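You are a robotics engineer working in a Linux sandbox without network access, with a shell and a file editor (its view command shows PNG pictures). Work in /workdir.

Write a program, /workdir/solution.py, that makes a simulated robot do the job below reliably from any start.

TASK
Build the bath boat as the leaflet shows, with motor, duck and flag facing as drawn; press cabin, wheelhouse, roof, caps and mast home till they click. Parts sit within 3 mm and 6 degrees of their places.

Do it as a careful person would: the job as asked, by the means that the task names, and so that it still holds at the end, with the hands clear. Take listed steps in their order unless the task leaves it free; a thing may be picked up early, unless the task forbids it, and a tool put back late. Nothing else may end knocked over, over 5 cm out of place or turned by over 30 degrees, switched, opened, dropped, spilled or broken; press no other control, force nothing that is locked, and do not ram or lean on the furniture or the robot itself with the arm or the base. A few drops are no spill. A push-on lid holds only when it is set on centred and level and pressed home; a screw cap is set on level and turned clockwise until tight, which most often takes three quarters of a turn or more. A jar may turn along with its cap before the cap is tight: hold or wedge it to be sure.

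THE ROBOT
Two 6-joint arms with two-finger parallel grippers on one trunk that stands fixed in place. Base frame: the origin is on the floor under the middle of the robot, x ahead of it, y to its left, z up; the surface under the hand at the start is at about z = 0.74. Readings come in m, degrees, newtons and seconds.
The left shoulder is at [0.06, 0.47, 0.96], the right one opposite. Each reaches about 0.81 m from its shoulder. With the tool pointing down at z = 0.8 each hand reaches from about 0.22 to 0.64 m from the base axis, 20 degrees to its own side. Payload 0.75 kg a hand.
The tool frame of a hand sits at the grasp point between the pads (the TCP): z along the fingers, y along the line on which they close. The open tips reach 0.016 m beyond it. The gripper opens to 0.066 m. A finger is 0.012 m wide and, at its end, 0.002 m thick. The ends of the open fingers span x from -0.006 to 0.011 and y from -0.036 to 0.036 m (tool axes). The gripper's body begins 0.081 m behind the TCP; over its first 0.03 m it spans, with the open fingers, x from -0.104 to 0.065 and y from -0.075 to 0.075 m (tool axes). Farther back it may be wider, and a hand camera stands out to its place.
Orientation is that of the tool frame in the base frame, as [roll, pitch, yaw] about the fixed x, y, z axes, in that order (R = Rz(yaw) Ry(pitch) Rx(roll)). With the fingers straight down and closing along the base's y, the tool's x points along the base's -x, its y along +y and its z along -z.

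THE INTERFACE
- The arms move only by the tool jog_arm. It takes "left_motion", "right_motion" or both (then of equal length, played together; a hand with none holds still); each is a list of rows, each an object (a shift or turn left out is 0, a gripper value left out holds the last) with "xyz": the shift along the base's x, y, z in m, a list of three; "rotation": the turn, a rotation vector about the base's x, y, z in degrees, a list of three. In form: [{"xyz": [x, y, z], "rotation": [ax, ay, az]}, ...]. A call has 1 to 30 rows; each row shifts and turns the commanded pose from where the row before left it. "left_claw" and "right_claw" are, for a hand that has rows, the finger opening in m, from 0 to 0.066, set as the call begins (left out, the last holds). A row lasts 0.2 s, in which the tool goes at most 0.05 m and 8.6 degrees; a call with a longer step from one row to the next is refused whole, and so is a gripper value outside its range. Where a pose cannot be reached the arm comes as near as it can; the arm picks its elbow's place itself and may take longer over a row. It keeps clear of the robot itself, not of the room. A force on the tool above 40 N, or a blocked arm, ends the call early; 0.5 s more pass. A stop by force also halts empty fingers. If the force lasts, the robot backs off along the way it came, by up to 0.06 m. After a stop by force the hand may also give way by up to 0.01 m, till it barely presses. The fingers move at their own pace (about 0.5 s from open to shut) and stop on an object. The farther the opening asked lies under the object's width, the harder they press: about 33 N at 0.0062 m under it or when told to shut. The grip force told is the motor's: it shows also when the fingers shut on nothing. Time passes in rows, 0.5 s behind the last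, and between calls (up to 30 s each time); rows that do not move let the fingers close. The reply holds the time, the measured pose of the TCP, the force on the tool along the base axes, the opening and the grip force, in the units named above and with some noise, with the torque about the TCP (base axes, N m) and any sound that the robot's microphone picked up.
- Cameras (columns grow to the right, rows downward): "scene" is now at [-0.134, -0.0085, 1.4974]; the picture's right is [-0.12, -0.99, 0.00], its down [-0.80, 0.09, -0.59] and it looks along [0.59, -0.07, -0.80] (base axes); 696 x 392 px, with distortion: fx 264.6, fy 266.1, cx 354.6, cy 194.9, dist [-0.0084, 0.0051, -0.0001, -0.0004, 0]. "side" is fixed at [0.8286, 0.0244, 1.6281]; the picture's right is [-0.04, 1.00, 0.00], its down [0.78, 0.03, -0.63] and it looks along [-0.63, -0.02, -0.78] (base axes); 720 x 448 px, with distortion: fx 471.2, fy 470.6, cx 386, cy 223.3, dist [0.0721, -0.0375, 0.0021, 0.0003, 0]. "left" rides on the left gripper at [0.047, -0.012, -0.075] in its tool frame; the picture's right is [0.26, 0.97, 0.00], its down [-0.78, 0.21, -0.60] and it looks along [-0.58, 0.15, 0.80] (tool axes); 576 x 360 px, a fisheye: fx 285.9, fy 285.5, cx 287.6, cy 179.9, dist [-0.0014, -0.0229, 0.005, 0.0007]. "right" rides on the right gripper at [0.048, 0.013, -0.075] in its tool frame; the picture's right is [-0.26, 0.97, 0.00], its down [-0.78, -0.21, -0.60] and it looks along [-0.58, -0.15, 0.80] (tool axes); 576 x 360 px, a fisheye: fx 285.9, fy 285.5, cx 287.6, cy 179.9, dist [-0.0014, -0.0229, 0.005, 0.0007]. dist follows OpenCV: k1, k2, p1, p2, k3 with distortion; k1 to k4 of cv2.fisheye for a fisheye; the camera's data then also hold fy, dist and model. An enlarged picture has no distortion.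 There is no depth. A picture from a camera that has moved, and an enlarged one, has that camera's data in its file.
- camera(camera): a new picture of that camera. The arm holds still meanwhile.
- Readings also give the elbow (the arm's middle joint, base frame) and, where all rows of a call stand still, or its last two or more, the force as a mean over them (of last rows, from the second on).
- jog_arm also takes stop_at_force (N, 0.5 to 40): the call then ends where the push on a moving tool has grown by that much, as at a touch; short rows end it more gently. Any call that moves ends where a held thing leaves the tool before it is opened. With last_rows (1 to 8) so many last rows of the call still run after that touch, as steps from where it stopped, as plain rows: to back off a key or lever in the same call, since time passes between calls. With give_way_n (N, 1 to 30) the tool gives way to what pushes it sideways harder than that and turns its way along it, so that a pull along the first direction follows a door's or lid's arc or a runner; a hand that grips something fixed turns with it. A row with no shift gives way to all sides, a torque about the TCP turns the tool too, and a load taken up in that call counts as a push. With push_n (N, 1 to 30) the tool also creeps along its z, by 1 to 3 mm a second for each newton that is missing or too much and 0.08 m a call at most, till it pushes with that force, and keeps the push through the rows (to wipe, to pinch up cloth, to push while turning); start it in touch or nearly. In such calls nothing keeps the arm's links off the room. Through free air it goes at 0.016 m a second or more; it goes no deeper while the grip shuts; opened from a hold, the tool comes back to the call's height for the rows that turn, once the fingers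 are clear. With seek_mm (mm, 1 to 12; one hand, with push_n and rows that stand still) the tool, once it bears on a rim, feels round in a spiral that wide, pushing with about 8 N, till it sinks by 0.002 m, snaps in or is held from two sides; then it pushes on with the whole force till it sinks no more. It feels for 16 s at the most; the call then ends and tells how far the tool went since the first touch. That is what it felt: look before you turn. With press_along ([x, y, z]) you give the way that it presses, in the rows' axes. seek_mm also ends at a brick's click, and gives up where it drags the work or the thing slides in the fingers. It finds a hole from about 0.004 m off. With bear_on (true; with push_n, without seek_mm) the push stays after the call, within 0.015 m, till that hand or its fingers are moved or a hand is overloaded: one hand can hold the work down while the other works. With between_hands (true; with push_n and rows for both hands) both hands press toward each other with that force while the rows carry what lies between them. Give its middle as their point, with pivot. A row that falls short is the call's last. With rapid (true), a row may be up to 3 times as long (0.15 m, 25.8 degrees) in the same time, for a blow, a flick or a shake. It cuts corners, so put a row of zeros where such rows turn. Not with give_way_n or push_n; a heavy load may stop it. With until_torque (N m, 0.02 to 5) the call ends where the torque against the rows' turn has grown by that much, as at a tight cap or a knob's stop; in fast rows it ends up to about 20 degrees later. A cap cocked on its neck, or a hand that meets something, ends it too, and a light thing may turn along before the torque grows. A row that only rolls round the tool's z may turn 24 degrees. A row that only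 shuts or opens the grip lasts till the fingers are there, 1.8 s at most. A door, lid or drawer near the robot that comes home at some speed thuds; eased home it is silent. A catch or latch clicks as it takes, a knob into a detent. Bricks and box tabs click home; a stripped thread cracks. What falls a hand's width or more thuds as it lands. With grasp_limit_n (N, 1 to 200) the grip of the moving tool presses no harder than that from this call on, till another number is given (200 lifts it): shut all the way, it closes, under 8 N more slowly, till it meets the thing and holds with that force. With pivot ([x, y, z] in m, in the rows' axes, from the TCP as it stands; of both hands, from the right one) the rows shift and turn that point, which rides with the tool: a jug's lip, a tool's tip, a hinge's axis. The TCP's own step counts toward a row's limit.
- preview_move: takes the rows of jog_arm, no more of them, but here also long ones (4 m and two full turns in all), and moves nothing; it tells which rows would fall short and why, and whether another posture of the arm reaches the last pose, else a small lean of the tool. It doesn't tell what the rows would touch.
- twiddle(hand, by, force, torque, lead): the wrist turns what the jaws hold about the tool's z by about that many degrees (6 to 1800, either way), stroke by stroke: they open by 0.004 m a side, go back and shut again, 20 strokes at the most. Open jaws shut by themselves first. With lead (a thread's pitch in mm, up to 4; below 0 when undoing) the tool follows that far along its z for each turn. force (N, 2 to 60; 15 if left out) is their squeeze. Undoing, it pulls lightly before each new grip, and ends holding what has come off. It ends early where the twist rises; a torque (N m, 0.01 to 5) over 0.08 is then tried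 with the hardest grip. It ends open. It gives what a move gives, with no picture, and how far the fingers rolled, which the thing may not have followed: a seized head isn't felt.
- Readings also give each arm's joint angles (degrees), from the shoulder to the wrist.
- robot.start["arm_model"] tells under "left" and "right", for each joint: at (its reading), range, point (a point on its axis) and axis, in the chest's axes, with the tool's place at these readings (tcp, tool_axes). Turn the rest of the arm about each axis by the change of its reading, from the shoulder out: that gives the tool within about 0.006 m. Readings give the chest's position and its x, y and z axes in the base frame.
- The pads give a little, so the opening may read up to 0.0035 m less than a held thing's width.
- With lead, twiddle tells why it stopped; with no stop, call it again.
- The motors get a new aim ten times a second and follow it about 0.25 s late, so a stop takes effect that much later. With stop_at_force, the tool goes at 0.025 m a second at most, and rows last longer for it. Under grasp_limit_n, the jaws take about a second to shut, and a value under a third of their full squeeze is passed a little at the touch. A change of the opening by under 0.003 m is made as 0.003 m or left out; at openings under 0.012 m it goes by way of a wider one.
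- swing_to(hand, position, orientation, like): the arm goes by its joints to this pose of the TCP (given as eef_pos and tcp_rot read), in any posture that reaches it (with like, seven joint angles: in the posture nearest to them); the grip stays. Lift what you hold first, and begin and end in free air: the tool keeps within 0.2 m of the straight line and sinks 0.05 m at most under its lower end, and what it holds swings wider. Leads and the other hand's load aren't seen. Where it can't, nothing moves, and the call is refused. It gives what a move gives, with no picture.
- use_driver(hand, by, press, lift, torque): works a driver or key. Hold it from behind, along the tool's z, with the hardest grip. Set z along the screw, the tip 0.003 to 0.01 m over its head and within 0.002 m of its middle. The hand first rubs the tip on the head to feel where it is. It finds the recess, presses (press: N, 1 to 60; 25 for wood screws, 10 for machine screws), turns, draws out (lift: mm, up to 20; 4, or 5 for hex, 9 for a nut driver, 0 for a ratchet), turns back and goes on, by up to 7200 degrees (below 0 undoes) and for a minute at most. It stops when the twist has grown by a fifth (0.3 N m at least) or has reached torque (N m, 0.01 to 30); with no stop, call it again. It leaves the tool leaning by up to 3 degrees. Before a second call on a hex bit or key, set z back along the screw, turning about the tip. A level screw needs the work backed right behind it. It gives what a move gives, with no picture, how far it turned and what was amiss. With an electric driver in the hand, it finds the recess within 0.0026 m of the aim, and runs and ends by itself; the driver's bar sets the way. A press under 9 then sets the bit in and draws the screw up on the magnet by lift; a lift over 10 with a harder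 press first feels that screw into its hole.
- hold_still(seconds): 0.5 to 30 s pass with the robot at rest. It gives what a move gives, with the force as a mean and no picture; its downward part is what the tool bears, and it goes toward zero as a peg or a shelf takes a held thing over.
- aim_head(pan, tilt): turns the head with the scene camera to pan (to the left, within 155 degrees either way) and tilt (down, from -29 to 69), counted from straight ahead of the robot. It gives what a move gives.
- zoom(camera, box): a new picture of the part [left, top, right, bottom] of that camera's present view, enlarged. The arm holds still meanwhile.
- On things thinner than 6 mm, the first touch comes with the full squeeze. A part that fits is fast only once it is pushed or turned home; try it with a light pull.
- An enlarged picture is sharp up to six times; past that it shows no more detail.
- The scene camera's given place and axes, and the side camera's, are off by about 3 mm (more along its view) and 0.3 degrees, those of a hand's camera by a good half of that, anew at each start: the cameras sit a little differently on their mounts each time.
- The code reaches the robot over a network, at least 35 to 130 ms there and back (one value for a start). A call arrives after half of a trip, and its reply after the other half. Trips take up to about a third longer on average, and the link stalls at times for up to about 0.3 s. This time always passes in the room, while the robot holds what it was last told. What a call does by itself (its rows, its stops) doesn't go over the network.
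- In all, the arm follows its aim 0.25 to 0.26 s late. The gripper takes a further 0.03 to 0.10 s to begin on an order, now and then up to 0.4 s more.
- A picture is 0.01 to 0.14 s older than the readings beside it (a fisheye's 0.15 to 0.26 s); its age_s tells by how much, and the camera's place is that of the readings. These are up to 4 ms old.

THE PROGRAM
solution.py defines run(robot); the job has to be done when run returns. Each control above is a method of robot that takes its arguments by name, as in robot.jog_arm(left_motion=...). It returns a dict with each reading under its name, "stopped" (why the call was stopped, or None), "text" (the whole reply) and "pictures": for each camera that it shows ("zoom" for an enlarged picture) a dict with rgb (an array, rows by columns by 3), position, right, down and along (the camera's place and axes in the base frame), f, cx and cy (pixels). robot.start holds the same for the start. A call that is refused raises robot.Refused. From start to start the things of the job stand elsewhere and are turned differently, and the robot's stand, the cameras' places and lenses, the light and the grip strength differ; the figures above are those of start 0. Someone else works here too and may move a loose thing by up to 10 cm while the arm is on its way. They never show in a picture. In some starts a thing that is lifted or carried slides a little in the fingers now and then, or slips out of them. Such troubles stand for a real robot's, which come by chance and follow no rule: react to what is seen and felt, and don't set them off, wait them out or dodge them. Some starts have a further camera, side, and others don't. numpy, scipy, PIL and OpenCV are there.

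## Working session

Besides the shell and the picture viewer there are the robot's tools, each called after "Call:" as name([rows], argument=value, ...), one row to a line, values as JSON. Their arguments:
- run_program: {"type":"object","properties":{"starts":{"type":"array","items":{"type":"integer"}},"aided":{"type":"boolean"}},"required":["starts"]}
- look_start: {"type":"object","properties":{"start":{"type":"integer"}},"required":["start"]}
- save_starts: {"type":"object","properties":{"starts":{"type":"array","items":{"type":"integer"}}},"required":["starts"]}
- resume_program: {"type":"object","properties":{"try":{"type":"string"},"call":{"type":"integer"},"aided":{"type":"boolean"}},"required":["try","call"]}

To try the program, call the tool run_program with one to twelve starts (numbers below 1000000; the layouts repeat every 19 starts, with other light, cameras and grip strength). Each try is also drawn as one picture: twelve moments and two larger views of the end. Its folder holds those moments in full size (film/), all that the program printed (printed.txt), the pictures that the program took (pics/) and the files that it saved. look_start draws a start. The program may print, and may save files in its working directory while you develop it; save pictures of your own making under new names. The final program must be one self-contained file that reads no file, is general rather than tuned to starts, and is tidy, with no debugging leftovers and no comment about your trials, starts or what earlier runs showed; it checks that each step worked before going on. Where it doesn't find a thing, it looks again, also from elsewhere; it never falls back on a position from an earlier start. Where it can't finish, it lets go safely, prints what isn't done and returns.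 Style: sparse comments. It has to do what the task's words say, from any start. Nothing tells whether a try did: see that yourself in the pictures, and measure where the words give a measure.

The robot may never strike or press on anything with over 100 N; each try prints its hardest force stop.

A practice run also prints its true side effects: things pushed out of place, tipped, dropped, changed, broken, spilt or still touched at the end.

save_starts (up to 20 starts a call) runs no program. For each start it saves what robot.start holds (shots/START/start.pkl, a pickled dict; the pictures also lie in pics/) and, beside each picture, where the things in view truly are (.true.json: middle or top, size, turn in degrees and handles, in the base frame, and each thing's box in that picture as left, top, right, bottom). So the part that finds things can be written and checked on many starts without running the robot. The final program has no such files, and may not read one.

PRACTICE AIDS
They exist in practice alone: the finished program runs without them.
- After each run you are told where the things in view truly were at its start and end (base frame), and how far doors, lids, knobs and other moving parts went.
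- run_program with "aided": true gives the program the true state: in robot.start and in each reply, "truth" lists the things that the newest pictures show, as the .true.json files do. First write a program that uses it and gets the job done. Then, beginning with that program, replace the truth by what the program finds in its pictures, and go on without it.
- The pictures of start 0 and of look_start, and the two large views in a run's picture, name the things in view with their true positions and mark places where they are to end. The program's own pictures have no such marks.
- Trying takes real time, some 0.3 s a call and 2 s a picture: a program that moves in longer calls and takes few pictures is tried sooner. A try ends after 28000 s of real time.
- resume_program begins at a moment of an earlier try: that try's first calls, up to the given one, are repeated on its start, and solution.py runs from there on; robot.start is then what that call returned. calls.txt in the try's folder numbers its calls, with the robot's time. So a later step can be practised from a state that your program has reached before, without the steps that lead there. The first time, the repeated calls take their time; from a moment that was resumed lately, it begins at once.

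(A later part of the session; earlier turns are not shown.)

```bash
cd /workdir && cat src/n_arm.py src/l_belief.py
```

```text
# ---------------------------------------------------------------- moving an arm

DOWN = np.diag([-1.0, 1, -1])
WIDE = 0.066
PLAY = np.array([0.11, 1.03, 0.42, 0.12, 0.22, 0.13]) * DEG
STIFFNESS = np.array([120, 240, 240, 80, 80, 30])
STILL = {"xyz": [0, 0, 0]}


class Trouble(Exception):
    pass


class Finger:
    def __init__(self, arm, side):
        self.arm, self.side, self.jacobian = arm, side, arm.tool.jacobian

    @property
    def body(self):
        return FINGERS[self.side], self.arm.tool.T @ pose(self.side * self.arm.width / 2 * EY)


class Arm:
    """Drives one arm by its joints, allowing for their sag and for the play that friction gives them."""

    def __init__(self, robot, belief, name):
        start = robot.start
        self.robot, self.name, self.side = robot, name, 1 if name == "left" else -1
        self.kin = Kinematics(start["arm_model"][name], start["chest position"])
        self.tool = Tool(belief, self.kin)
        self.fingers = [Finger(self, side) for side in (1, -1)]
        self.housing = housing_points(self.side)
        self.held, self.parked, self.clicked, self.landed = None, False, False, False
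        self.read(start)
        self.take_stock()
        self.mount = inv(self.reading) @ camera_pose(start["pictures"][name])
        self.camera = Frame(belief, self.mount, doubts(2.5, 2.5, 0.25, 0.25), self.tool)

    def read(self, reply):
        told = {key.split("_", 1)[1]: value for key, value in reply.items() if key.startswith(self.name + "_")}
        self.reading = pose(told["eef_pos"], Rotation.from_euler("xyz", told["tcp_rot"], degrees=True).as_matrix())
        self.width, self.force = told["width"], np.array(told.get("mean force", told["contact_force"]))
        for sound in re.findall(r"\b(snap|click|pop)\b", reply["text"]):
            self.clicked = sound != "pop"
        self.stopped = reply.get("stopped") or ("out of reach" if "out of reach" in reply["text"] else None)
        self.match(self.reading, np.radians(np.delete(told["joint angles"], 2)) * self.kin.signs)

    def match(self, T, q):
        """Sharpens the rounded joint readings by the tool's read pose."""
        weights = 1 / np.repeat([0.05 * MM, 0.05 * DEG], 3)
        for _ in range(2):
            J = weights[:, None] * self.kin.jacobian(q)
            q = q + np.linalg.solve(J.T @ J + np.eye(6) / (0.5 * DEG) ** 2, J.T @ (weights * gap(self.kin.forward(q), T)))
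        self.tool.read(q)

    def take_stock(self):
        self.command, self.order = self.reading, self.tool.q
        self.sag = np.zeros(6)

    def photo(self):
        picture = self.robot.zoom(camera=self.name, box=[108, 0, 468, 360])["pictures"]["zoom"]
        self.match(camera_pose(picture) @ inv(self.mount), self.tool.q)
        return View(picture, self.camera.T)

    def send(self, orders, **options):
        rows = []
        for order in orders:
            T = self.kin.forward(order)
            step = gap(self.command, T)
            n = int(max(norm(step[:3]) / 0.048, norm(step[3:]) / (8.4 * DEG))) + 1
            rows += [{"xyz": (step[:3] / n).tolist(), "rotation": np.degrees(step[3:] / n).tolist()}] * n
            self.command, self.order = T, order
        rows += [STILL] * (2 if rows else 3)
        for first in range(0, len(rows), 30):
            try:
                self.read(self.robot.jog_arm(**{self.name + "_motion": rows[first:first + 30]}, **options))
            except self.robot.Refused as refusal:
                self.stopped = str(refusal)
            if self.stopped:
                self.take_stock()
                raise Trouble(self.stopped)

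    def grip(self, width):
        self.send([], **{self.name + "_claw": float(np.clip(width, 0, WIDE))})

    @property
    def taken(self):
        """How much of each joint's play is taken up, from -1 to 1."""
        return np.clip((self.order - self.tool.q - self.sag) / PLAY, -1, 1)

    def follow(self, path, pace=0.04, touching=False):
        """Moves through these joint readings, and learns from where it ends unless it has landed on something."""
        path = np.array([self.tool.q, *path])
        poses = [self.kin.forward(q) for q in path]
        steps = np.array([gap(a, b) for a, b in zip(poses, poses[1:])])
        lengths = np.maximum(np.linalg.norm(steps[:, :3], axis=1) / pace,
                             np.linalg.norm(steps[:, 3:], axis=1) / (8 * DEG)) + 1e-9
        rows = np.arange(int(lengths.sum() + 2.6))
        speeds = np.minimum(np.minimum(rows, rows[::-1]) + 0.5, 2.0)
        marks = np.cumsum(speeds) / speeds.sum() * lengths.sum()
        track = np.column_stack([np.interp(marks, np.r_[0, np.cumsum(lengths)], column) for column in path.T])
        taken, orders = self.taken, []
        for last, q in zip([path[0], *track], track):
            before, taken = taken, np.where(np.abs(q - last) > 1e-8, np.sign(q - last), taken)
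            if not orders and np.abs(taken - before).max() > 0.5:
                orders.append(last + self.sag + taken * PLAY)
            orders.append(q + self.sag + taken * PLAY)
        self.parked = False
        self.send(orders)
        self.landed = self.reading[2, 3] > poses[-1][2, 3] + 0.001 and (touching or self.force[2] > 14)
        if not self.landed:
            driven, over = np.ptp(path, axis=0) > 0, self.tool.q - path[-1]
            trust = np.where(driven, 0.85, 0.5 * (over * taken > 0.2 * DEG))
            self.sag = self.sag + trust * (self.order - self.tool.q - self.sag - np.sign(taken) * PLAY)

    def press(self, force):
        """Shifts the command so that the motors bear straight down with so many newtons."""
        T, axes, points = self.kin.chain(self.tool.q)
        torque = np.cross(axes, T[:3, 3] - points)[:, 2] * (self.force[2] - force)
        torque += 0.5 * np.cross(axes, points[4] - points)[:, :2] @ self.force[:2]
        self.send([self.order + share * torque / STIFFNESS for share in (0.4, 0.75, 1)])

    def shake(self, point, radius):
        """Circles a point of the tool with the waist and the wrist, while shoulder and elbow keep pushing."""
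        light = np.array([0.7, 0, 0, 1, 1, 0])
        J = self.miss(self.tool.T, point, self.tool.q)[1][:3] * light
        ways = light[:, None] * np.linalg.pinv(J, 0.15)[:, :2]
        turns = np.arange(17) * math.pi / 4
        swings = radius * (np.minimum(np.minimum(turns, turns[::-1]) / 2, 1) * [np.cos(turns), np.sin(turns)]).T @ ways.T
        centre = np.where(light > 0, self.tool.q + self.sag, self.order)
        self.send([*(centre + swings[1:] + np.sign(np.diff(swings, axis=0)) * PLAY), centre])

    def miss(self, goal, point, q):
        """How far a point of the tool is from where it should be, and how the joints change that."""
        T = self.tool.at(q)
        here = apply(T, point)
        J = lever(here - T[:3, 3]) @ block_diag(*[self.tool.parent.T[:3, :3]] * 2) @ self.kin.jacobian(q + self.tool.offsets)
        return np.r_[apply(goal, point) - here, gap(T, goal)[3:]], J

    def steer(self, goal, point=np.zeros(3), pace=0.008, touching=False, slack=(0.35, 0.7, 0.7)):
        """A short move toward a true pose; joints that would have to turn back for little gain stay still."""
        weights = 1 / np.array([slack[0] * MM] * 2 + [slack[1] * MM] + [slack[2] * DEG] * 3)
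        q = want = self.tool.q
        for _ in range(5):
            error, J = self.miss(goal, point, want)
            J = weights[:, None] * J
            want = want + np.linalg.solve(J.T @ J + np.eye(6) / (6 * DEG) ** 2, J.T @ (weights * error))
        options, taken = [], self.taken
        for used in map(np.array, itertools.product((True, False), repeat=6)):
            A, change = J[:, used], np.zeros(6)
            change[used] = (want - q)[used] + np.linalg.solve(
                A.T @ A + np.eye(used.sum()) / DEG ** 2, A.T @ J[:, ~used] @ (want - q)[~used])
            unsure = (0.015 * DEG + 0.15 * PLAY * np.abs(np.sign(change) - taken)) * used
            options.append((norm(J @ (q + change - want)) ** 2 + norm(J * unsure) ** 2, change))
        change = min(options, key=lambda option: option[0])[1]
        if change.any():
            self.follow([q + change], pace, touching)
        return change.any()

    def reach(self, goal, point=np.zeros(3), slack=(0.35, 1.5, 0.7), tries=4):
        for _ in range(tries):
            error = self.miss(goal, point, self.tool.q)[0]
            if (norm(error[:2]) < 1.3 * slack[0] * MM and abs(error[2]) < 1.3 * slack[1] * MM
                    and norm(error[3:]) < 1.5 * slack[2] * DEG) or not self.steer(goal, point, slack=slack) or self.landed:
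                break

    def outward(self, T):
        return unit((T[:3, 3] - self.kin.shoulder) * [1, 1, 0])

    def points(self, width=None):
        half = (self.width if width is None else width) / 2
        P = [P + out * half for P, out in (TIPS, SHANKS)] + [self.housing]
        return np.vstack(P + ([apply(self.held.local, surface(self.held.shape, 6))] if self.held else []))

    def column(self, T, height, pull, near):
        """Joint readings from a pose straight up to a height, drawn in by pull or as the reach demands."""
        path = []
        rise = max(0.0, height - T[2, 3])
        for up in np.linspace(0, rise, int(rise / 0.02) + 2):
            arm = T[:3, 3] + up * EZ - self.kin.hand * T[:3, 2] - self.kin.shoulder
            limit = max(0.97 * (self.kin.upper + self.kin.fore), norm(arm - up * EZ))
            inward = max(norm(arm[:2]) - math.sqrt(limit ** 2 - arm[2] ** 2), min(pull, max(0, up - 0.03)))
            goal = inv(self.tool.parent.T) @ shifted(T, up * EZ - inward * unit(arm * [1, 1, 0]))
            near = self.kin.nearest(goal, near + self.tool.offsets) - self.tool.offsets
            path.append(near)
        return path

    def route(self, goal, relief, margin, descent):
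        """Up, across and down to a pose, no higher than the things on the way demand."""
        start, points, routes = self.tool.T, self.points(), []
        lowest = min(max(start[2, 3], goal[2, 3] + descent), min(start[2, 3], goal[2, 3]) + 0.1)
        for height, pull in itertools.product(lowest + np.arange(0, 0.25, 0.02), (0, 0.06)):
            up = self.column(start, height, pull, self.tool.q)
            down = self.column(goal, height, pull, self.tool.joints_for(goal))[::-1]
            across = np.linspace(up[-1], down[0], int(np.abs(down[0] - up[-1]) @ [30, 30, 20, 10, 10, 5]) + 2)
            P = placed(np.array([self.tool.at(q) for q in across]), points)
            fair, tight = (c.min() for c in relief.clearance(P, 15 + margin, 7))
            routes.append((min(tight, 0.02) - 0.001 * len(routes) ** 0.5, [up, across, down]))
            if fair > (14 + margin) * MM:
                return routes[-1][1]
        return max(routes, key=lambda route: route[0])[1]

    def fly(self, goal, relief, margin, descent=0.0):
        for leg in self.route(goal, relief, margin, descent):
            if np.abs(leg[-1] - leg[0]).max() > 0.3 * DEG:
                self.follow(leg[1:])


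# ---------------------------------------------------------------- what is believed to be where

def lever(p):
    """Takes a motion (shift of the origin, turn) to the same motion told at the point p."""
    M = np.eye(6)
    M[:3, 3:] = -skew(p)
    return M


class Belief:
    """A Kalman filter over the errors of all frames: the arms' joints, the cameras and the things."""

    def __init__(self):
        self.frames, self.P = [], np.zeros((0, 0))

    def add(self, frame, doubt):
        self.frames.append(frame)
        self.P = block_diag(self.P, doubt)
        return slice(len(self.P) - 6, len(self.P))

    def shift(self, x):
        for frame in self.frames:
            frame.correct(x[frame.slot])

    def observe(self, H, residual, spread):
        gain = self.P @ H.T @ np.linalg.inv(H @ self.P @ H.T + np.diag(np.square(spread)))
        self.shift(gain @ residual)
        self.narrow(gain @ H @ self.P)

    def absorb(self, H, doubt, fit, final=True):
        gain = self.P @ H.T @ np.linalg.inv(doubt)
        self.shift(gain @ fit.change)
        if final:
            self.narrow(gain @ (doubt - np.linalg.inv(fit.information + np.linalg.inv(doubt))) @ gain.T)

    def narrow(self, gained):
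        self.P -= (gained + gained.T) / 2


class Frame:
    """A pose within its parent, whose error is a shift of its pivot and a turn about that, in the parent's axes."""

    def __init__(self, belief, local, doubt, parent=None, pivot=(0, 0, 0)):
        self.belief, self.local, self.parent, self.pivot = belief, local, parent, np.array(pivot, float)
        self.slot = belief.add(self, doubt)

    @property
    def T(self):
        return self.parent.T @ self.local if self.parent else self.local

    def own_jacobian(self):
        R = self.parent.T[:3, :3] if self.parent else np.eye(3)
        return lever(-apply(self.T, self.pivot)) @ block_diag(R, R)

    def jacobian(self):
        J = self.parent.jacobian() if self.parent else np.zeros((6, len(self.belief.P)))
        J[:, self.slot] = self.own_jacobian()
        return J

    def correct(self, error):
        p = apply(self.local, self.pivot)
        self.local = pose(p + error[:3], rot(error[3:])) @ pose(-p) @ self.local

    def relative_to(self, other):
        return lever(apply(self.T, self.pivot)) @ (self.jacobian() - (other.jacobian() if other else 0))

    def loosen(self, doubt):
        self.belief.P[self.slot, self.slot] += doubt

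    def reset(self, T, doubt, parent=None):
        self.parent, self.local = parent, inv(parent.T) @ T if parent else T
        P = self.belief.P
        P[self.slot], P[:, self.slot] = 0, 0
        self.loosen(doubt)

    def hand_over(self, parent):
        T, J = self.T, self.jacobian() - (parent.jacobian() if parent else 0)
        self.parent, self.local = parent, inv(parent.T) @ T if parent else T
        A = np.eye(len(self.belief.P))
        A[self.slot] = np.linalg.solve(self.own_jacobian(), J)
        self.belief.P = A @ self.belief.P @ A.T


class Tool(Frame):
    """A hand's true pose: the joint readings plus an offset each, on a base that stands a little off."""

    def __init__(self, belief, kin):
        self.kin, self.q, self.offsets = kin, np.zeros(6), np.zeros(6)
        base = Frame(belief, np.eye(4), doubts(2, 2, 0.5, 1), pivot=kin.shoulder)
        super().__init__(belief, np.eye(4), np.diag(np.square(np.array([1, 1.2, 1.5, 2.5, 2.5, 2.5]) * DEG)), base)

    def read(self, q):
        self.loosen(np.eye(6) * (0.035 * DEG) ** 2 * norm(q - self.q) / (30 * DEG))
        self.q = q
        self.local = self.kin.forward(q + self.offsets)

    def own_jacobian(self):
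        _, axes, points = self.kin.chain(self.q + self.offsets)
        axes, points = axes @ self.parent.T[:3, :3].T, apply(self.parent.T, points)
        return np.vstack([np.cross(points, axes).T, axes.T])

    def correct(self, error):
        self.offsets = self.offsets + error
        self.local = self.kin.forward(self.q + self.offsets)

    def at(self, q):
        return self.parent.T @ self.kin.forward(q + self.offsets)

    def joints_for(self, T):
        return self.kin.solve(inv(self.parent.T) @ T) - self.offsets


class Thing(Frame):
    """known: it is where it is believed to be. placed: it has been seen at all. sure: no twin pose is likelier."""

    def __init__(self, belief, kind):
        super().__init__(belief, np.eye(4), np.eye(6), pivot=kind.shape.middle)
        self.kind, self.shape, self.name = kind, kind.shape, kind.name
        self.known = self.placed = self.sure = self.doubted = self.rested = self.built = self.snapped = False
        self.hunch, self.wrong, self.facing = None, [], 0.0

    def rides_on(self, other):
        return self.parent is other or (isinstance(self.parent, Thing) and self.parent.rides_on(other))

    def loosen(self, doubt):
        axis = self.local[:3, 2] * (self.kind.folds == 24)
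        keep = block_diag(np.eye(3), np.eye(3) - np.outer(axis, axis))
        super().loosen(keep @ doubt @ keep)

    @property
    def body(self):
        return self.shape, self.T

    @property
    def middle(self):
        return middle(self.shape, self.T)
```

```bash
cd /workdir && cat src/m_plan.py src/c_parts.py
```

```text
# ---------------------------------------------------------------- planning

PINCH = 3.8 * MM
EXTRA_MOVE = 2.5


@functools.lru_cache(None)
def surface(shape, spacing):
    """Points all over a shape, about so many mm apart."""
    points = []
    for a, b, c, d in shape.points[shape.quads]:
        u, v = (np.linspace(0, 1, int(max(norm(p), norm(q)) / (spacing * MM)) + 2)[:, None]
                for p, q in ((b - a, c - d), (d - a, c - b)))
        points.append(((a + u * (b - a)) + v[:, None] * ((d + u * (c - d)) - (a + u * (b - a)))).reshape(-1, 3))
    points = np.vstack(points)
    return points[np.unique(np.round(points / (0.8 * spacing * MM)), axis=0, return_index=True)[1]]


def finger_points(spacing, z0, z1):
    P = surface(FINGERS[1], spacing)
    P = P[(P[:, 2] > z0 * MM) & (P[:, 2] < z1 * MM)]
    return np.vstack([P, P * [1, -1, 1]]), np.repeat([EY, -EY], len(P), 0)


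def placed(T, P, shifts=0):
    """Points of the tool's frame for many tool poses."""
    return (P + shifts) @ T[:, :3, :3].transpose(0, 2, 1) + T[:, None, :3, 3]


TIPS, SHANKS = finger_points(3, -6, 17), finger_points(7, -82, -6)


def housing_points(side):
    return np.vstack([surface(shape, 16) for shape in (*HOUSING, LENS[side])])


class Relief:
    """The height of everything that stands on the table, on a millimetre grid."""
    CORNER = np.array([0.0, -0.8])

    def __init__(self, bodies):
        self.bodies, self.maps = bodies, {0: np.full((1600, 850), TABLE, np.float32)}
        quads = np.vstack([apply(T, s.points)[s.quads[s.normals @ T[2, :3] > -0.05]] for s, T in bodies])
        corners = np.round((quads[..., :2] - self.CORNER) / MM * 16).astype(np.int32)
        tops = quads[..., 2].max(1)
        for i in np.argsort(tops):
            cv2.fillConvexPoly(self.maps[0], corners[i], tops[i], shift=4)

    def grown(self, mm):
        if mm not in self.maps:
            side = 2 * int(0.7 * mm) + 1
            disc = cv2.getStructuringElement(cv2.MORPH_CROSS, (2 * mm + 2 - side,) * 2)
            self.maps[mm] = cv2.dilate(cv2.dilate(self.maps[0], np.ones((side, side))), disc)
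        return self.maps[mm]

    def cells(self, P):
        x, y = ((P[..., k] - self.CORNER[k]) / MM + 0.5 for k in (0, 1))
        return y.astype(int).clip(0, 1599) * 850 + x.astype(int).clip(0, 849)

    def clearance(self, P, *margins):
        """How high each set of points stays over the relief when that is grown sideways by each margin."""
        cells = self.cells(P)
        return [(P[..., 2] - self.grown(mm).take(cells)).min(-1) for mm in margins]

    def flat_round(self):
        """For each cell, how far level ground reaches on all sides."""
        height = self.maps[0]
        flat = (self.grown(1) - height < 0.002) & (height < BOARD_TOP + 0.002)
        return cv2.distanceTransform(flat.astype(np.uint8), cv2.DIST_L2, 3) * MM


class Grasps:
    """All the ways to pinch a kind of part in which the hand stays clear of it: tool poses in the part's frame."""

    def __init__(self, kind):
        rows = []
        for grip, flip, a, depth in itertools.product(kind.grips, (1, -1), range(0, 360, 10), (12.5, 9.5)):
            y = flip * grip.axis
            z = rot(grip.axis * a * DEG) @ (-EZ if abs(y[2]) < 0.5 else -unit(grip.point))
            R = np.c_[np.cross(y, z), y, z]
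            beak_hidden = (1 - R[0, 0]) / 2 * (kind is DUCK)
            rows.append((pose(grip.point - R @ [PINCH, 0, depth * MM], R), grip.width, grip.builds,
                         grip.cost + 0.25 * (depth > 11) + 1.5 * beak_hidden, depth * MM))
        T, width, builds, cost, depth = (np.array(column) for column in zip(*rows))
        play = np.minimum(0.005, (0.066 - width) / 2)
        ok = np.array([self.clear(kind, *row) for row in zip(T, width, play)])
        self.T, self.width, self.builds, self.cost, self.depth, self.play = (
            column[ok] for column in (T, width, builds, cost, depth, play))

    def with_one_more(self, like, T):
        more = copy.copy(self)
        for name, column in vars(self).items():
            setattr(more, name, np.concatenate([column, [T if name == "T" else column[like]]]))
        return more

    @staticmethod
    def clear(kind, T, width, play):
        x, y, z = apply(inv(T), surface(kind.shape, 2.5)).T / MM
        near = (z < 17) & (np.abs(y) > width / MM / 2 + 0.4)
        x0, x1, inner, outer = (np.interp(z[near], FINGER[:, 0], FINGER[:, k]) for k in range(1, 5))
        out = np.abs(y[near]) - width / MM / 2
        touches = (x[near] > x0 - 1) & (x[near] < x1 + 1) & (out > inner + 0.4 + 1.6 * (kind is HULL))
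        return z.min() > -60 and not np.any(touches & (out < outer + play / MM + 1))


grasps_of = functools.lru_cache(None)(Grasps)


def beyond(value, start, scale):
    return np.maximum((value - start) / scale, 0) ** 2


def posture_cost(tool, T):
    q, kin = tool.joints_for(T), tool.kin
    bend = q[:, 2] - kin.crook + min(0, tool.offsets[2])
    pitch = q[:, 4] + min(0, tool.offsets[4])
    ok = np.all((q > kin.low + 7 * DEG) & (q < kin.high - 7 * DEG), 1) & (np.abs(q[:, 0]) < 120 * DEG)
    ok &= (bend > 22 * DEG) & (pitch > 15 * DEG) & (np.abs(q[:, 3]) < 150 * DEG)
    cost = (0.8 * beyond(bend, 45 * DEG, -23 * DEG) + 0.6 * beyond(pitch, 35 * DEG, -15 * DEG)
            + 0.3 * beyond(np.abs(q[:, 3]), 0, 90 * DEG) + 0.2 * beyond(np.abs(q[:, 5]), 90 * DEG, 90 * DEG))
    return np.where(ok, cost, np.inf)


def room_cost(relief, side, T, width, play):
    """Infinite where the hand would touch something, else the more the tighter it is."""
    wide = (width / 2 + play)[:, None, None]
    tips = np.concatenate([placed(T, TIPS[0], TIPS[1] * w) for w in (wide, width[:, None, None] / 2)], 1)
    tips = relief.clearance(tips, 2, 4, 9)
    shanks = relief.clearance(placed(T, SHANKS[0], SHANKS[1] * wide), 4, 7, 13)
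    housing = relief.clearance(placed(T, housing_points(side)), 10, 15, 24)
    tight = [(a < least) | (b < 2 * least) | (c < over) for a, b, c, least, over in
             zip(tips, shanks, housing, (0.0008, 0.001, 0.002), (0.005, 0.009, 0.016))]
    return np.where(tight[0], np.inf, 1.5 * tight[1] + 0.3 * tight[2])


def grasp_costs(arm, grasps, poses, relief, lift=0.03, seated=False, wanted=True):
    """What it costs an arm to hold a part at each of these poses with each grasp."""
    poses = np.array(poses)
    lean = np.arccos(-(poses[:, 2, :3] @ grasps.T[:, :3, 2].T).clip(-1, 1))
    slope = np.arcsin(np.abs(poses[:, 2, :3] @ grasps.T[:, :3, 1].T).clip(0, 1))
    i, j = np.nonzero((lean < 62 * DEG) & (slope < 28 * DEG) & wanted & (grasps.builds | (not seated)))
    T = poses[i] @ grasps.T[j]
    cost = np.maximum(posture_cost(arm.tool, T), posture_cost(arm.tool, pose(lift * EZ) @ T))
    cost += (5 if seated else 1) * beyond(lean[i, j], 0, 45 * DEG) + beyond(slope[i, j], 0, 20 * DEG) + grasps.cost[j]
    open_ones = np.flatnonzero(np.isfinite(cost))
    for k in np.array_split(open_ones, len(open_ones) // 300 + 1):
        cost[k] += room_cost(relief, arm.side, T[k], grasps.width[j[k]], grasps.play[j[k]])
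    table = np.full(lean.shape, np.inf)
    table[i, j] = cost
    return table


class Move:
    def __init__(self, arm, grasps, index, goal, final, cost):
        self.arm, self.index, self.goal, self.final, self.cost = arm, index, goal, final, cost
        self.grasp, self.width = grasps.T[index], grasps.width[index]
        self.opening = self.width + 2 * grasps.play[index]
        self.pinch = np.array([PINCH, 0, grasps.depth[index]])


def plan(arms, kind, start, goals, relief, stops=(), entry=0.0, seated=False, goal_costs=0.0, hold=None, shunned=()):
    """The first move on the cheapest way from the start to one of the goals, maybe by way of stops, or None.

    hold: the move whose grasp is already made. shunned: moves that went wrong."""
    grasps = grasps_of(kind)
    if hold:
        actual = inv(hold.arm.held.local)
        slid = gap(actual, grasps.T[hold.index])[:3]
        grasps = grasps.with_one_more(hold.index, shifted(actual, unit(slid) * min(norm(slid), 0.003)))
    n = len(grasps.T)

    def costs(poses, wanted=True, **more):
        wanted = np.broadcast_to(wanted, n * len(arms)).reshape(-1, n)
        return np.hstack([grasp_costs(arm, grasps, poses, relief, wanted=w, **more) for arm, w in zip(arms, wanted)])

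    if hold:
        first = np.where(np.arange(n * len(arms)) == n * arms.index(hold.arm) + n - 1, 0, np.inf)
    else:
        first = costs([start])[0]
    if np.isinf(first).all():
        return None
    alike = np.zeros((len(arms), n))
    for move in shunned:
        alike[arms.index(move.arm)] += 1.5 * ((grasps.T[:, :3, :3] * move.grasp[:3, :3]).sum((1, 2)) > 2.6)
    last = costs(goals, True if len(stops) else np.isfinite(first), lift=entry + 0.02, seated=seated)
    tables, places = [last + np.reshape(goal_costs, (-1, 1)) + alike.ravel()], [goals]
    if len(stops):
        between = costs(stops)
        for _ in range(2):
            tables.append(between + (between + tables[-1].min(0)).min(1)[:, None] + EXTRA_MOVE)
            places.append(stops)
    totals = [table + first + (0 if hold else alike.ravel()) for table in tables]
    k = int(np.argmin([total.min() for total in totals]))
    i, j = np.unravel_index(totals[k].argmin(), totals[k].shape)
    if np.isinf(totals[k][i, j]):
        return None
    move = Move(arms[j // n], grasps, j % n, places[k][i], k == 0, totals[k][i, j])
    move.index = hold.index if hold else move.index
    return move


def levelled(kind, down):
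    """The nearest direction that points down when a part lies flat."""
    ways = [EZ, -EZ] + ([unit(down * [1, 1, 0])] if kind.rolls else [EX, -EX, EY, -EY])
    return max(ways, key=lambda way: way @ down)


def resting(shape, down, yaw, spot):
    R = rz(yaw) @ align(down, -EZ)
    return pose([*(spot - R @ shape.middle)[:2], spot[2] - (shape.convex @ R[2]).min()], R)


def free_spots(arms, relief, inside, radius, count=4):
    """Level, open places on the table for setting a part down, some for each arm."""
    P = np.dstack(np.meshgrid(np.arange(0.24, 0.6, 0.01), np.arange(-0.6, 0.6, 0.01), [0.0])).reshape(-1, 3)
    P = P[inside(P)]
    cells = relief.cells(P)
    P[:, 2] = relief.maps[0].take(cells)
    low = relief.maps[0] < BOARD_TOP + 0.003
    room = cv2.distanceTransform(low.astype(np.uint8), cv2.DIST_L2, 3).take(cells) * MM
    level_enough = relief.flat_round().take(cells) > radius + 0.008
    spots = []
    for arm in arms:
        reach = np.linalg.norm((P - arm.kin.shoulder)[:, :2], axis=1)
        cost = beyond(room - radius, 0.07, -0.035) + beyond(reach, 0.42, 0.08) + beyond(reach, 0.34, -0.08)
        cost[~level_enough | (reach > 0.62)] = np.inf
        for _ in range(count):
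            if np.isfinite(cost).any():
                spots.append(P[cost.argmin()])
                cost[np.linalg.norm(P - spots[-1], axis=1) < 0.06] = np.inf
    return spots


def on_hull(seat):
    mate = next((s for s in STEPS if s.kind is seat.mate), None)
    return on_hull(mate) @ seat.local if mate else seat.local


def berths(arms, hull, parts, relief, inside):
    """Poses of the hull on the bare table, with what it costs to build there, best first."""
    grid = itertools.product(np.arange(0.27, 0.46, 0.015), np.arange(-0.12, 0.121, 0.015), range(0, 360, 15))
    poses = np.array([hull] + [pose([x, y, TABLE], rz(a * DEG)) for x, y, a in grid])
    outline = surface(HULL.shape, 8)
    outline = placed(poses, outline[outline[:, 2] < 0.014] * [1, 1, 0] + 0.004 * EZ)
    near, fair, wide = (c > 0 for c in relief.clearance(outline, 8, 20, 35))
    cost = np.where(near & inside(outline).all(1), 1.5 * ~fair + 0.7 * ~wide, np.inf)
    cost[0] = min(cost[0], 2.2)
    for seat in STEPS:
        part = next(T for kind, T in parts if kind is seat.kind)
        shoulder = min((arm.kin.shoulder for arm in arms), key=lambda p: norm(p - part[:3, 3]))
        wrist = (poses @ on_hull(seat))[:, :3, 3] + (seat.entry + 0.03 + arms[0].kin.hand) * EZ
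        cost += beyond(np.linalg.norm(wrist - shoulder, axis=1), 0.545, 0.04) + beyond(wrist[:, 0], 0.29, -0.05)
    cost[1:] += EXTRA_MOVE
    best = np.argsort(cost)[:60]
    best = best[np.isfinite(cost[best])]
    return poses[best], cost[best], best == 0


# ---------------------------------------------------------------- the kit

def hull_shape():
    half = [(-80, -42), (55.4, -42), (85.5, -35), (110.5, -19)]
    outline = np.array(half + [(125.4, 0)] + [(x, -y) for x, y in half[::-1]])
    pockets = [rect(-47.1, -13.1, -13, 13), circle(12, 18.2)]
    s = Shape().loft([level(outline, 0), level(outline, 30)], BLUE)
    s.cover(outline, 30, BLUE, pockets).cover(outline, 0, BLUE, up=False)
    for pocket in pockets:
        s.loft([level(pocket, 30), level(pocket, 14)], BLUE).cover(pocket, 14, BLUE)
    for x, y in itertools.product((-56.9, 40.9), (-21.7, 21.7)):
        s.prism([(square(2.95, x, y), 30), (square(2.95, x, y), 34.2), (square(1.5, x, y), 37.3)], BLUE)
    s.lathe([(7.8, 30), (7.8, 46.3), (4.4, 46.3), (4.4, 30), (0, 30)], BLUE, pose([90.4, 0, 0]))
    for y in ((-32.1, -26.2), (26.2, 32.1)):
        s.box(-125.7, -80, *y, 12.8, 31.1, BLUE)
        for foot, tip in (((-125.7, -116.2), (-125.7, -119)), ((-108.9, -99.5), (-106.1, -99.5))):
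            s.prism([(rect(*foot, *y), 31.1), (rect(*foot, *y), 40.1), (rect(*tip, *y), 45.3)], BLUE)
    rail = outline + 0.55 * unit(outline - np.c_[np.minimum(outline[:, 0], 70), np.zeros(9)])
    rail[[0, -1], 0] += 1.5
    for a, b in zip(rail, rail[1:]):
        s.lathe([(1.2, 0), (1.2, norm(b - a))], WHITE, pose([*a, 22.3], align(EZ, np.r_[b - a, 0])), n=12)
    return s


def motor_shape():
    body = rect(-16, 16, -12, 12)
    gear = circle(1, n=24) * np.where(np.arange(24) % 2, 7.1, 5.8)[:, None] - [7, 0]
    s = Shape().prism([(rect(-14.5, 14.5, -10.5, 10.5), 0), (body, 3), (body, 30)], GREEN)
    return s.loft([level(gear, 30), level(gear, 32.3), level(0 * gear - [7, 0], 32.3)], WHITE)


def ballast_shape():
    return Shape().lathe([(0, 0), (9.5, 0), (11, 1.5), (11, 28.8), (9.5, 30.3), (0, 30.3)], STEEL)


def wheel_shape():
    s = Shape().lathe([(5.5, -19), (5.5, 19)], RED, n=16)
    for T in (None, pose(R=rx(math.pi))):
        s.lathe([(0, 19.1), (27, 19.1), (27, 22), (0, 22)], RED, T, n=40)
        s.lathe([(3, 22), (3, 34.5), (2.4, 35), (0, 35)], STEEL, T, n=16)
    for k in range(8):
        s.box(4, 26, -1, 1, -19.1, 19.1, RED, pose(R=rz(k * 45 * DEG)))
    return s


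def cabin_shape():
    outer, inner = rect(-55, 55, -28, 28), rect(-52.3, 52.3, -25.3, 25.3)
    s = Shape().loft([level(inner, 23), level(inner, 0), level(outer, 0), level(outer, 26)], WHITE)
    s.cover(outer, 26, WHITE).cover(inner, 23, WHITE, up=False)
    for x in (-40, -10):
        s.lathe([(3.9, 26), (3.9, 78), (2.8, 79.2), (0, 79.2)], WHITE, pose([x, 0, 0]), n=20)
    for x, side in itertools.product(range(-40, 41, 20), (1, -1)):
        s.lathe([(5, 0), (0, 0)], NAVY, pose([x, side * 28.2, 13], rx(-side * 90 * DEG)), n=16)
    return s


def deck_shape():
    corners = np.repeat([[52, 23], [-52, 23], [-52, -23], [52, -23]], 5, 0)
    a = (np.arange(20) // 5 + np.arange(20) % 5 / 4) * 90 * DEG
    outline = corners + 6 * np.c_[np.cos(a), np.sin(a)]
    holes = [circle(4.5, x, n=20) for x in (-40, -10)]
    s = Shape().loft([level(outline, 0), level(outline, 8)], BROWN, smooth=True)
    s.cover(outline, 8, BROWN, holes).cover(outline, 0, BROWN, holes, up=False)
    for hole in holes:
        s.loft([level(hole, 8), level(hole, 0)], BROWN)
    s.prism([(square(13.8, 34), 8), (square(13.8, 34), 11.9), (square(12.4, 34), 13.9)], BROWN)
    return s.lathe([(3, 13.9), (3, 20.8), (1.7, 22), (0, 22)], BROWN, pose([34, 0, 0]), n=16)


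def duck_shape():
    s = Shape().lathe([(0, 9), (3.4, 9), (3.4, 1), (4.4, 0), (8.4, 0), (8.4, 1)], YELLOW, n=24)
    s.lathe([(8.4, 1), (8.4, 8.5), (8, 12), (5.6, 14.6), (4, 15)], YELLOW, smooth=True, n=24)
    s.lathe([(4, 14.5), (6.8, 16.5), (7.3, 19), (6.8, 21.6), (4.2, 24.8)], YELLOW, smooth=True, n=24)
    s.lathe([(0, 24.8), (5.4, 24.8), (5.4, 27.1), (0, 27.1)], WHITE, n=24)
    for y in (-3.6, 3.6):
        s.lathe([(0, -1), (0.8, -0.5), (0.8, 0.5), (0, 1)], BLACK, pose([5.85, y, 21.2]), smooth=True, n=8)
    return s.box(5, 10.8, -2.8, 2.8, 17.2, 19.3, ORANGE)


def wheelhouse_shape():
    s = Shape()
    for low, high in ((0, 16), (36.2, 42)):
        s.loft([level(square(a), z) for a, z in ((14.25, low), (17, low), (17, high), (14.25, high), (14.25, low))], WHITE)
    for k in range(4):
        s.box(13.1, 17, 13.1, 17, 16, 36.2, WHITE, pose(R=rz(k * 90 * DEG)))
    return s


def roof_shape():
    s = Shape().prism([(square(20), 6.4), (square(20), 13.8), (square(18.8), 15)], RED)
    return s.prism([(square(12.5), 0), (square(14), 2), (square(14), 6.4)], RED)


def funnel_shape():
    profile = [(5.2, 0), (11, 0), (11, 12.85), (11, 23.15), (11, 36), (5.2, 36), (4.4, 35), (4.4, 1), (5.2, 0)]
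    return Shape().lathe(profile, lambda k, _: RED if k == 2 else BLACK)


def cap_shape():
    profile = [(0, 9.5), (4.2, 9.5), (4.2, 1), (5.2, 0), (12, 0), (12, 12.4), (11.6, 12.9), (7.9, 12.9), (0, 12.9)]
    return Shape().lathe(profile, lambda k, _: BLACK if k == 7 else ORANGE)


def ring_shape():
    profile = [(13.67 + 5.07 * math.cos(a), 5.05 + 5.07 * math.sin(a)) for a in np.arange(17) * 22.5 * DEG]
    return Shape().lathe(profile, lambda _, i: WHITE if i % 9 < 3 else ORANGE, smooth=True, n=36)


def mast_shape():
    flag = np.array([[-3.6, 70.4], [-3.6, 90], [-28.1, 80]])
    s = Shape().lathe([(0, 0), (2.6, 0), (3.9, 1.2), (3.9, 38), (8.5, 38), (8.5, 52), (3.9, 52),
                       (3.9, 91.4), (3.3, 92), (0, 92)], WHITE, n=20)
    return s.prism([(flag, -0.85), (flag, 0.85)], GREEN, pose(R=rx(90 * DEG)))


def board_shape(rails):
    s = Shape().box(-135, 135, -125, 125, 0, 8, GREY)
    if rails:
        return s.box(50, 100, 88, 92, 8, 14, GREY).box(50, 100, 48, 52, 8, 14, GREY)
    return s.lathe([(8.5, 8), (8.5, 24), (4.5, 24), (4.5, 8)], GREY, pose([93, -86, 0]), n=16)


def tray_shape():
    s = Shape().box(-130, 130, -84, 84, 0, 8, WHITE)
    for y in (-63, -21, 21, 63):
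        s.box(-103, -72, y - 7, y + 7, 8, 20, ANY)
    return s


def leaflet_shape():
    return Shape().prism([(rect(0, 3, -210, 210), z) for z in range(0, 298, 27)], WHITE, pose([0, 0, 1.5], ry(30 * DEG)))


# A finger's sections: z, then from and to along the tool's x, and outward from its pad.
FINGER = np.array([(-81, -12, 30, 6, 27), (-70, -17, 30.5, 6, 30), (-61, -22, 32, 6, 32), (-56, -24, 33.5, 6, 32),
                   (-51, -23, 30, 6, 31), (-46, -22, 23.5, 6, 28), (-41, -21.2, 20.2, 5.5, 27),
                   (-25, -15.6, 17.0, 3.96, 19.86), (16, -1.2, 8.85, 0, 1.55)])


def finger_shape(side):
    s = Shape().prism([(rect(a, b, *sorted((side * c, side * d))), z) for z, a, b, c, d in FINGER], HAND)
    s.box(-22, 5, *sorted((side * 6, side * 28)), -81, -56, HAND).done()
    s.edges = s.edges[s.points[s.edges[:, :2], 2].min(1) > -0.026]
    s.creased = np.zeros(len(s.edges), bool)
    return s


def slab(profile, y0, y1):
    """A block of the hand, from its outline in the tool's x and z."""
    outline = np.array(profile, float)
    outline = outline[ConvexHull(outline).vertices]
    return Shape().prism([(outline, -y1), (outline, -y0)], HAND, pose(R=rx(90 * DEG))).done()


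FINGERS = {side: finger_shape(side) for side in (1, -1)}
HOUSING = [slab([(-27, -81), (40, -81), (46, -108), (-32, -108)], -77, 77),
           slab([(-36, -108), (24, -108), (30, -210), (-30, -210)], -30, 30),
           slab([(-102, -97), (-112, -121), (-72, -143), (-33, -136), (-33, -120)], -24, 24)]
LENS = {side: slab([(57, -68), (67, -84), (48, -100), (38, -84)], -13 * side - 14, -13 * side + 14) for side in (1, -1)}
TABLE_TOP = Shape().box(0, 1200, -1000, 1000, 700, 739, WOOD).done()
UNSEEN = Shape().box(178, 800, -800, 800, 700, 860, ANY).done()
STAND = Shape().box(-240, 178, -605, 605, 600, 835, HAND).done()


def tipped(lean, side=0):
    """The direction, in a part's own axes, that points down when it lies so."""
    return rz(side * DEG) @ np.array([math.sin(lean * DEG), 0, -math.cos(lean * DEG)])


def about(point, R):
    return pose(np.multiply(point, MM), R) @ pose(np.multiply(point, -MM))


class Grip:
    """Where the fingertips pinch a part, along which line, and how wide it is there."""

    def __init__(self, point, axis, width, builds=True, cost=0.0):
        self.point, self.axis, self.width = np.multiply(point, MM), np.array(axis, float), width * MM
        self.builds, self.cost = builds, cost


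def all_round(z, width, **more):
    return [Grip([0, 0, z], rz(a * DEG) @ EY, width, **more) for a in range(0, 180, 15)]


def both_ways(z, along_x, along_y, **more):
    return [Grip([0, 0, z], EX, along_x, **more), Grip([0, 0, z], EY, along_y, **more)]


class Kind:
    """rests: how it can lie, best way first. folds: turns about z in which it looks the same, and in which it fits.

    twins: turns after which it looks nearly the same."""

    def __init__(self, name, shape, paint, grips=(), rests=((0, 0),), folds=(1, 1), flips=False, twins=()):
        self.name, self.shape, self.paint, self.grips = name, shape.done(), paint, grips
        self.rests = [tipped(*rest) for rest in rests]
        self.folds, self.twins, self.rolls = folds[0], twins, len(grips) >= 12
        self.fits = [pose(R=rz(2 * math.pi * k / folds[1])) for k in range(folds[1])]
        if flips:
            self.fits += [S @ about(self.shape.middle / MM, rx(math.pi)) for S in self.fits]


def spins(*degrees):
    return [pose(R=rz(a * DEG)) for a in degrees]


SIDES = [(90, a) for a in range(0, 360, 90)]
HULL = Kind("hull", hull_shape(), BLUE,
            [Grip([-2.4, 0, 24], EX, 21.4)] + [Grip([18.2, y, 24], EY, 32, cost=0.5) for y in (-26, 26)])
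MOTOR = Kind("motor", motor_shape(), GREEN, both_ways(21.5, 32, 24) + both_ways(16, 32, 24, builds=False),
             [(0, 0), *SIDES, (180, 0)],
             twins=[about([0, 0, 15], ry(a * 90 * DEG) @ rz(b * math.pi)) for a in range(4) for b in (0, 1)][1:])
BALLAST = Kind("ballast", ballast_shape(), STEEL,
               all_round(21.5, 22) + all_round(8.5, 22) + all_round(15, 22, builds=False),
               [(0, 0), (90, 0)], (24, 24), True)
WHEEL = Kind("paddle wheel", wheel_shape(), RED,
             [Grip(rz(a * DEG) @ [19.5, 0, 0], EZ, 44) for a in range(0, 360, 15)]
             + all_round(29, 6, builds=False) + all_round(-29, 6, builds=False),
             [(90, 0), (90, 22), (26, 0), (26, 22)], (8, 24), True, spins(15, 30))
CABIN = Kind("cabin", cabin_shape(), WHITE,
             [Grip([0, 0, 14], EY, 56)] + [Grip([-25, 0, z], EX, 37.8, builds=False) for z in (40, 52)],
             [(0, 0), (90, 90), (90, 270)], twins=spins(180))
DECK = Kind("deck", deck_shape(), BROWN, [Grip([x, 0, 5], EY, 58, cost=abs(x) / 20) for x in (0, -20, 20)]
            + [Grip([34, 0, 19.3], rz(a * DEG) @ EX, 6, builds=False) for a in (0, -25, 25)],
            twins=spins(180))
DUCK = Kind("duck", duck_shape(), YELLOW, all_round(6, 16.6) + all_round(9, 16.6, builds=False),
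            [(0, 0)] + [(97, a) for a in range(60, 301, 60)])
DUCK_TURNS = spins(*range(0, 360, 5))
WHEELHOUSE = Kind("wheelhouse", wheelhouse_shape(), WHITE, both_ways(10, 34, 34), [(0, 0), (90, 0), (180, 0)], (4, 4),
                  twins=[about([0, 0, 21], rx(math.pi))])
ROOF = Kind("roof", roof_shape(), RED, both_ways(10.5, 40, 40), [(0, 0), (90, 0), (180, 0)], (4, 4))
FUNNEL = Kind("funnel", funnel_shape(), BLACK, all_round(22, 22) + all_round(14, 22), [(0, 0), (90, 0)], (24, 24), True)
CAP = Kind("cap", cap_shape(), ORANGE, all_round(6, 24) + all_round(9, 24, cost=0.3),
           [(0, 0), (90, 0), (180, 0)], (24, 24))
RING = Kind("life ring", ring_shape(), ORANGE, all_round(5, 36.4) + all_round(6.3, 36.4, cost=1.0), [(0, 0)], (4, 24), True, spins(30, 60))
MAST = Kind("mast", mast_shape(), WHITE,
            all_round(45, 17) + [grip for z in (27, 61) for grip in all_round(z, 7.8, builds=False, cost=1.0)],
            [(90, a) for a in (80, 110, 250, 280)], twins=spins(*range(40, 360, 40)))
BOARDS = [Kind("board", board_shape(rails), GREY) for rails in (True, False)]
TRAY = Kind("cable tray", tray_shape(), WHITE)
LEAFLET = Kind("leaflet", leaflet_shape(), WHITE)


class Seat:
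    """Where a part belongs on its mate, and whether it clicks.

    Heights above that: entry, where it first touches; caught, where it is surely in; clear, where it has room."""

    def __init__(self, kind, mate, place, entry, clicks=False, R=None, clear=0, bite=2.8):
        self.kind, self.mate, self.local, self.clicks = kind, mate, pose(np.multiply(place, MM), R), clicks
        self.entry, self.caught, self.clear = entry * MM, (entry - bite) * MM, max(entry, clear) * MM


STEPS = [Seat(MOTOR, HULL, (-30.1, 0, 14), 16), Seat(BALLAST, HULL, (18.2, 0, 14), 16),
         Seat(WHEEL, HULL, (-112.5, 0, 34.1), 14, R=rx(90 * DEG)), Seat(CABIN, HULL, (-8, 0, 30), 7.5, True, clear=16, bite=4.3),
         Seat(DECK, CABIN, (0, 0, 26), 53), Seat(DUCK, DECK, (34, 0, 14), 8),
         Seat(WHEELHOUSE, DECK, (34, 0, 8), 6, True, clear=24), Seat(ROOF, WHEELHOUSE, (0, 0, 35.6), 6.4, True),
         Seat(FUNNEL, CABIN, (-40, 0, 34), 45), Seat(FUNNEL, CABIN, (-10, 0, 34), 45),
         Seat(CAP, CABIN, (-40, 0, 70), 9.2, True), Seat(CAP, CABIN, (-10, 0, 70), 9.2, True),
         Seat(RING, HULL, (90.4, 0, 30), 16), Seat(MAST, HULL, (90.4, 0, 30), 16, True)]
```

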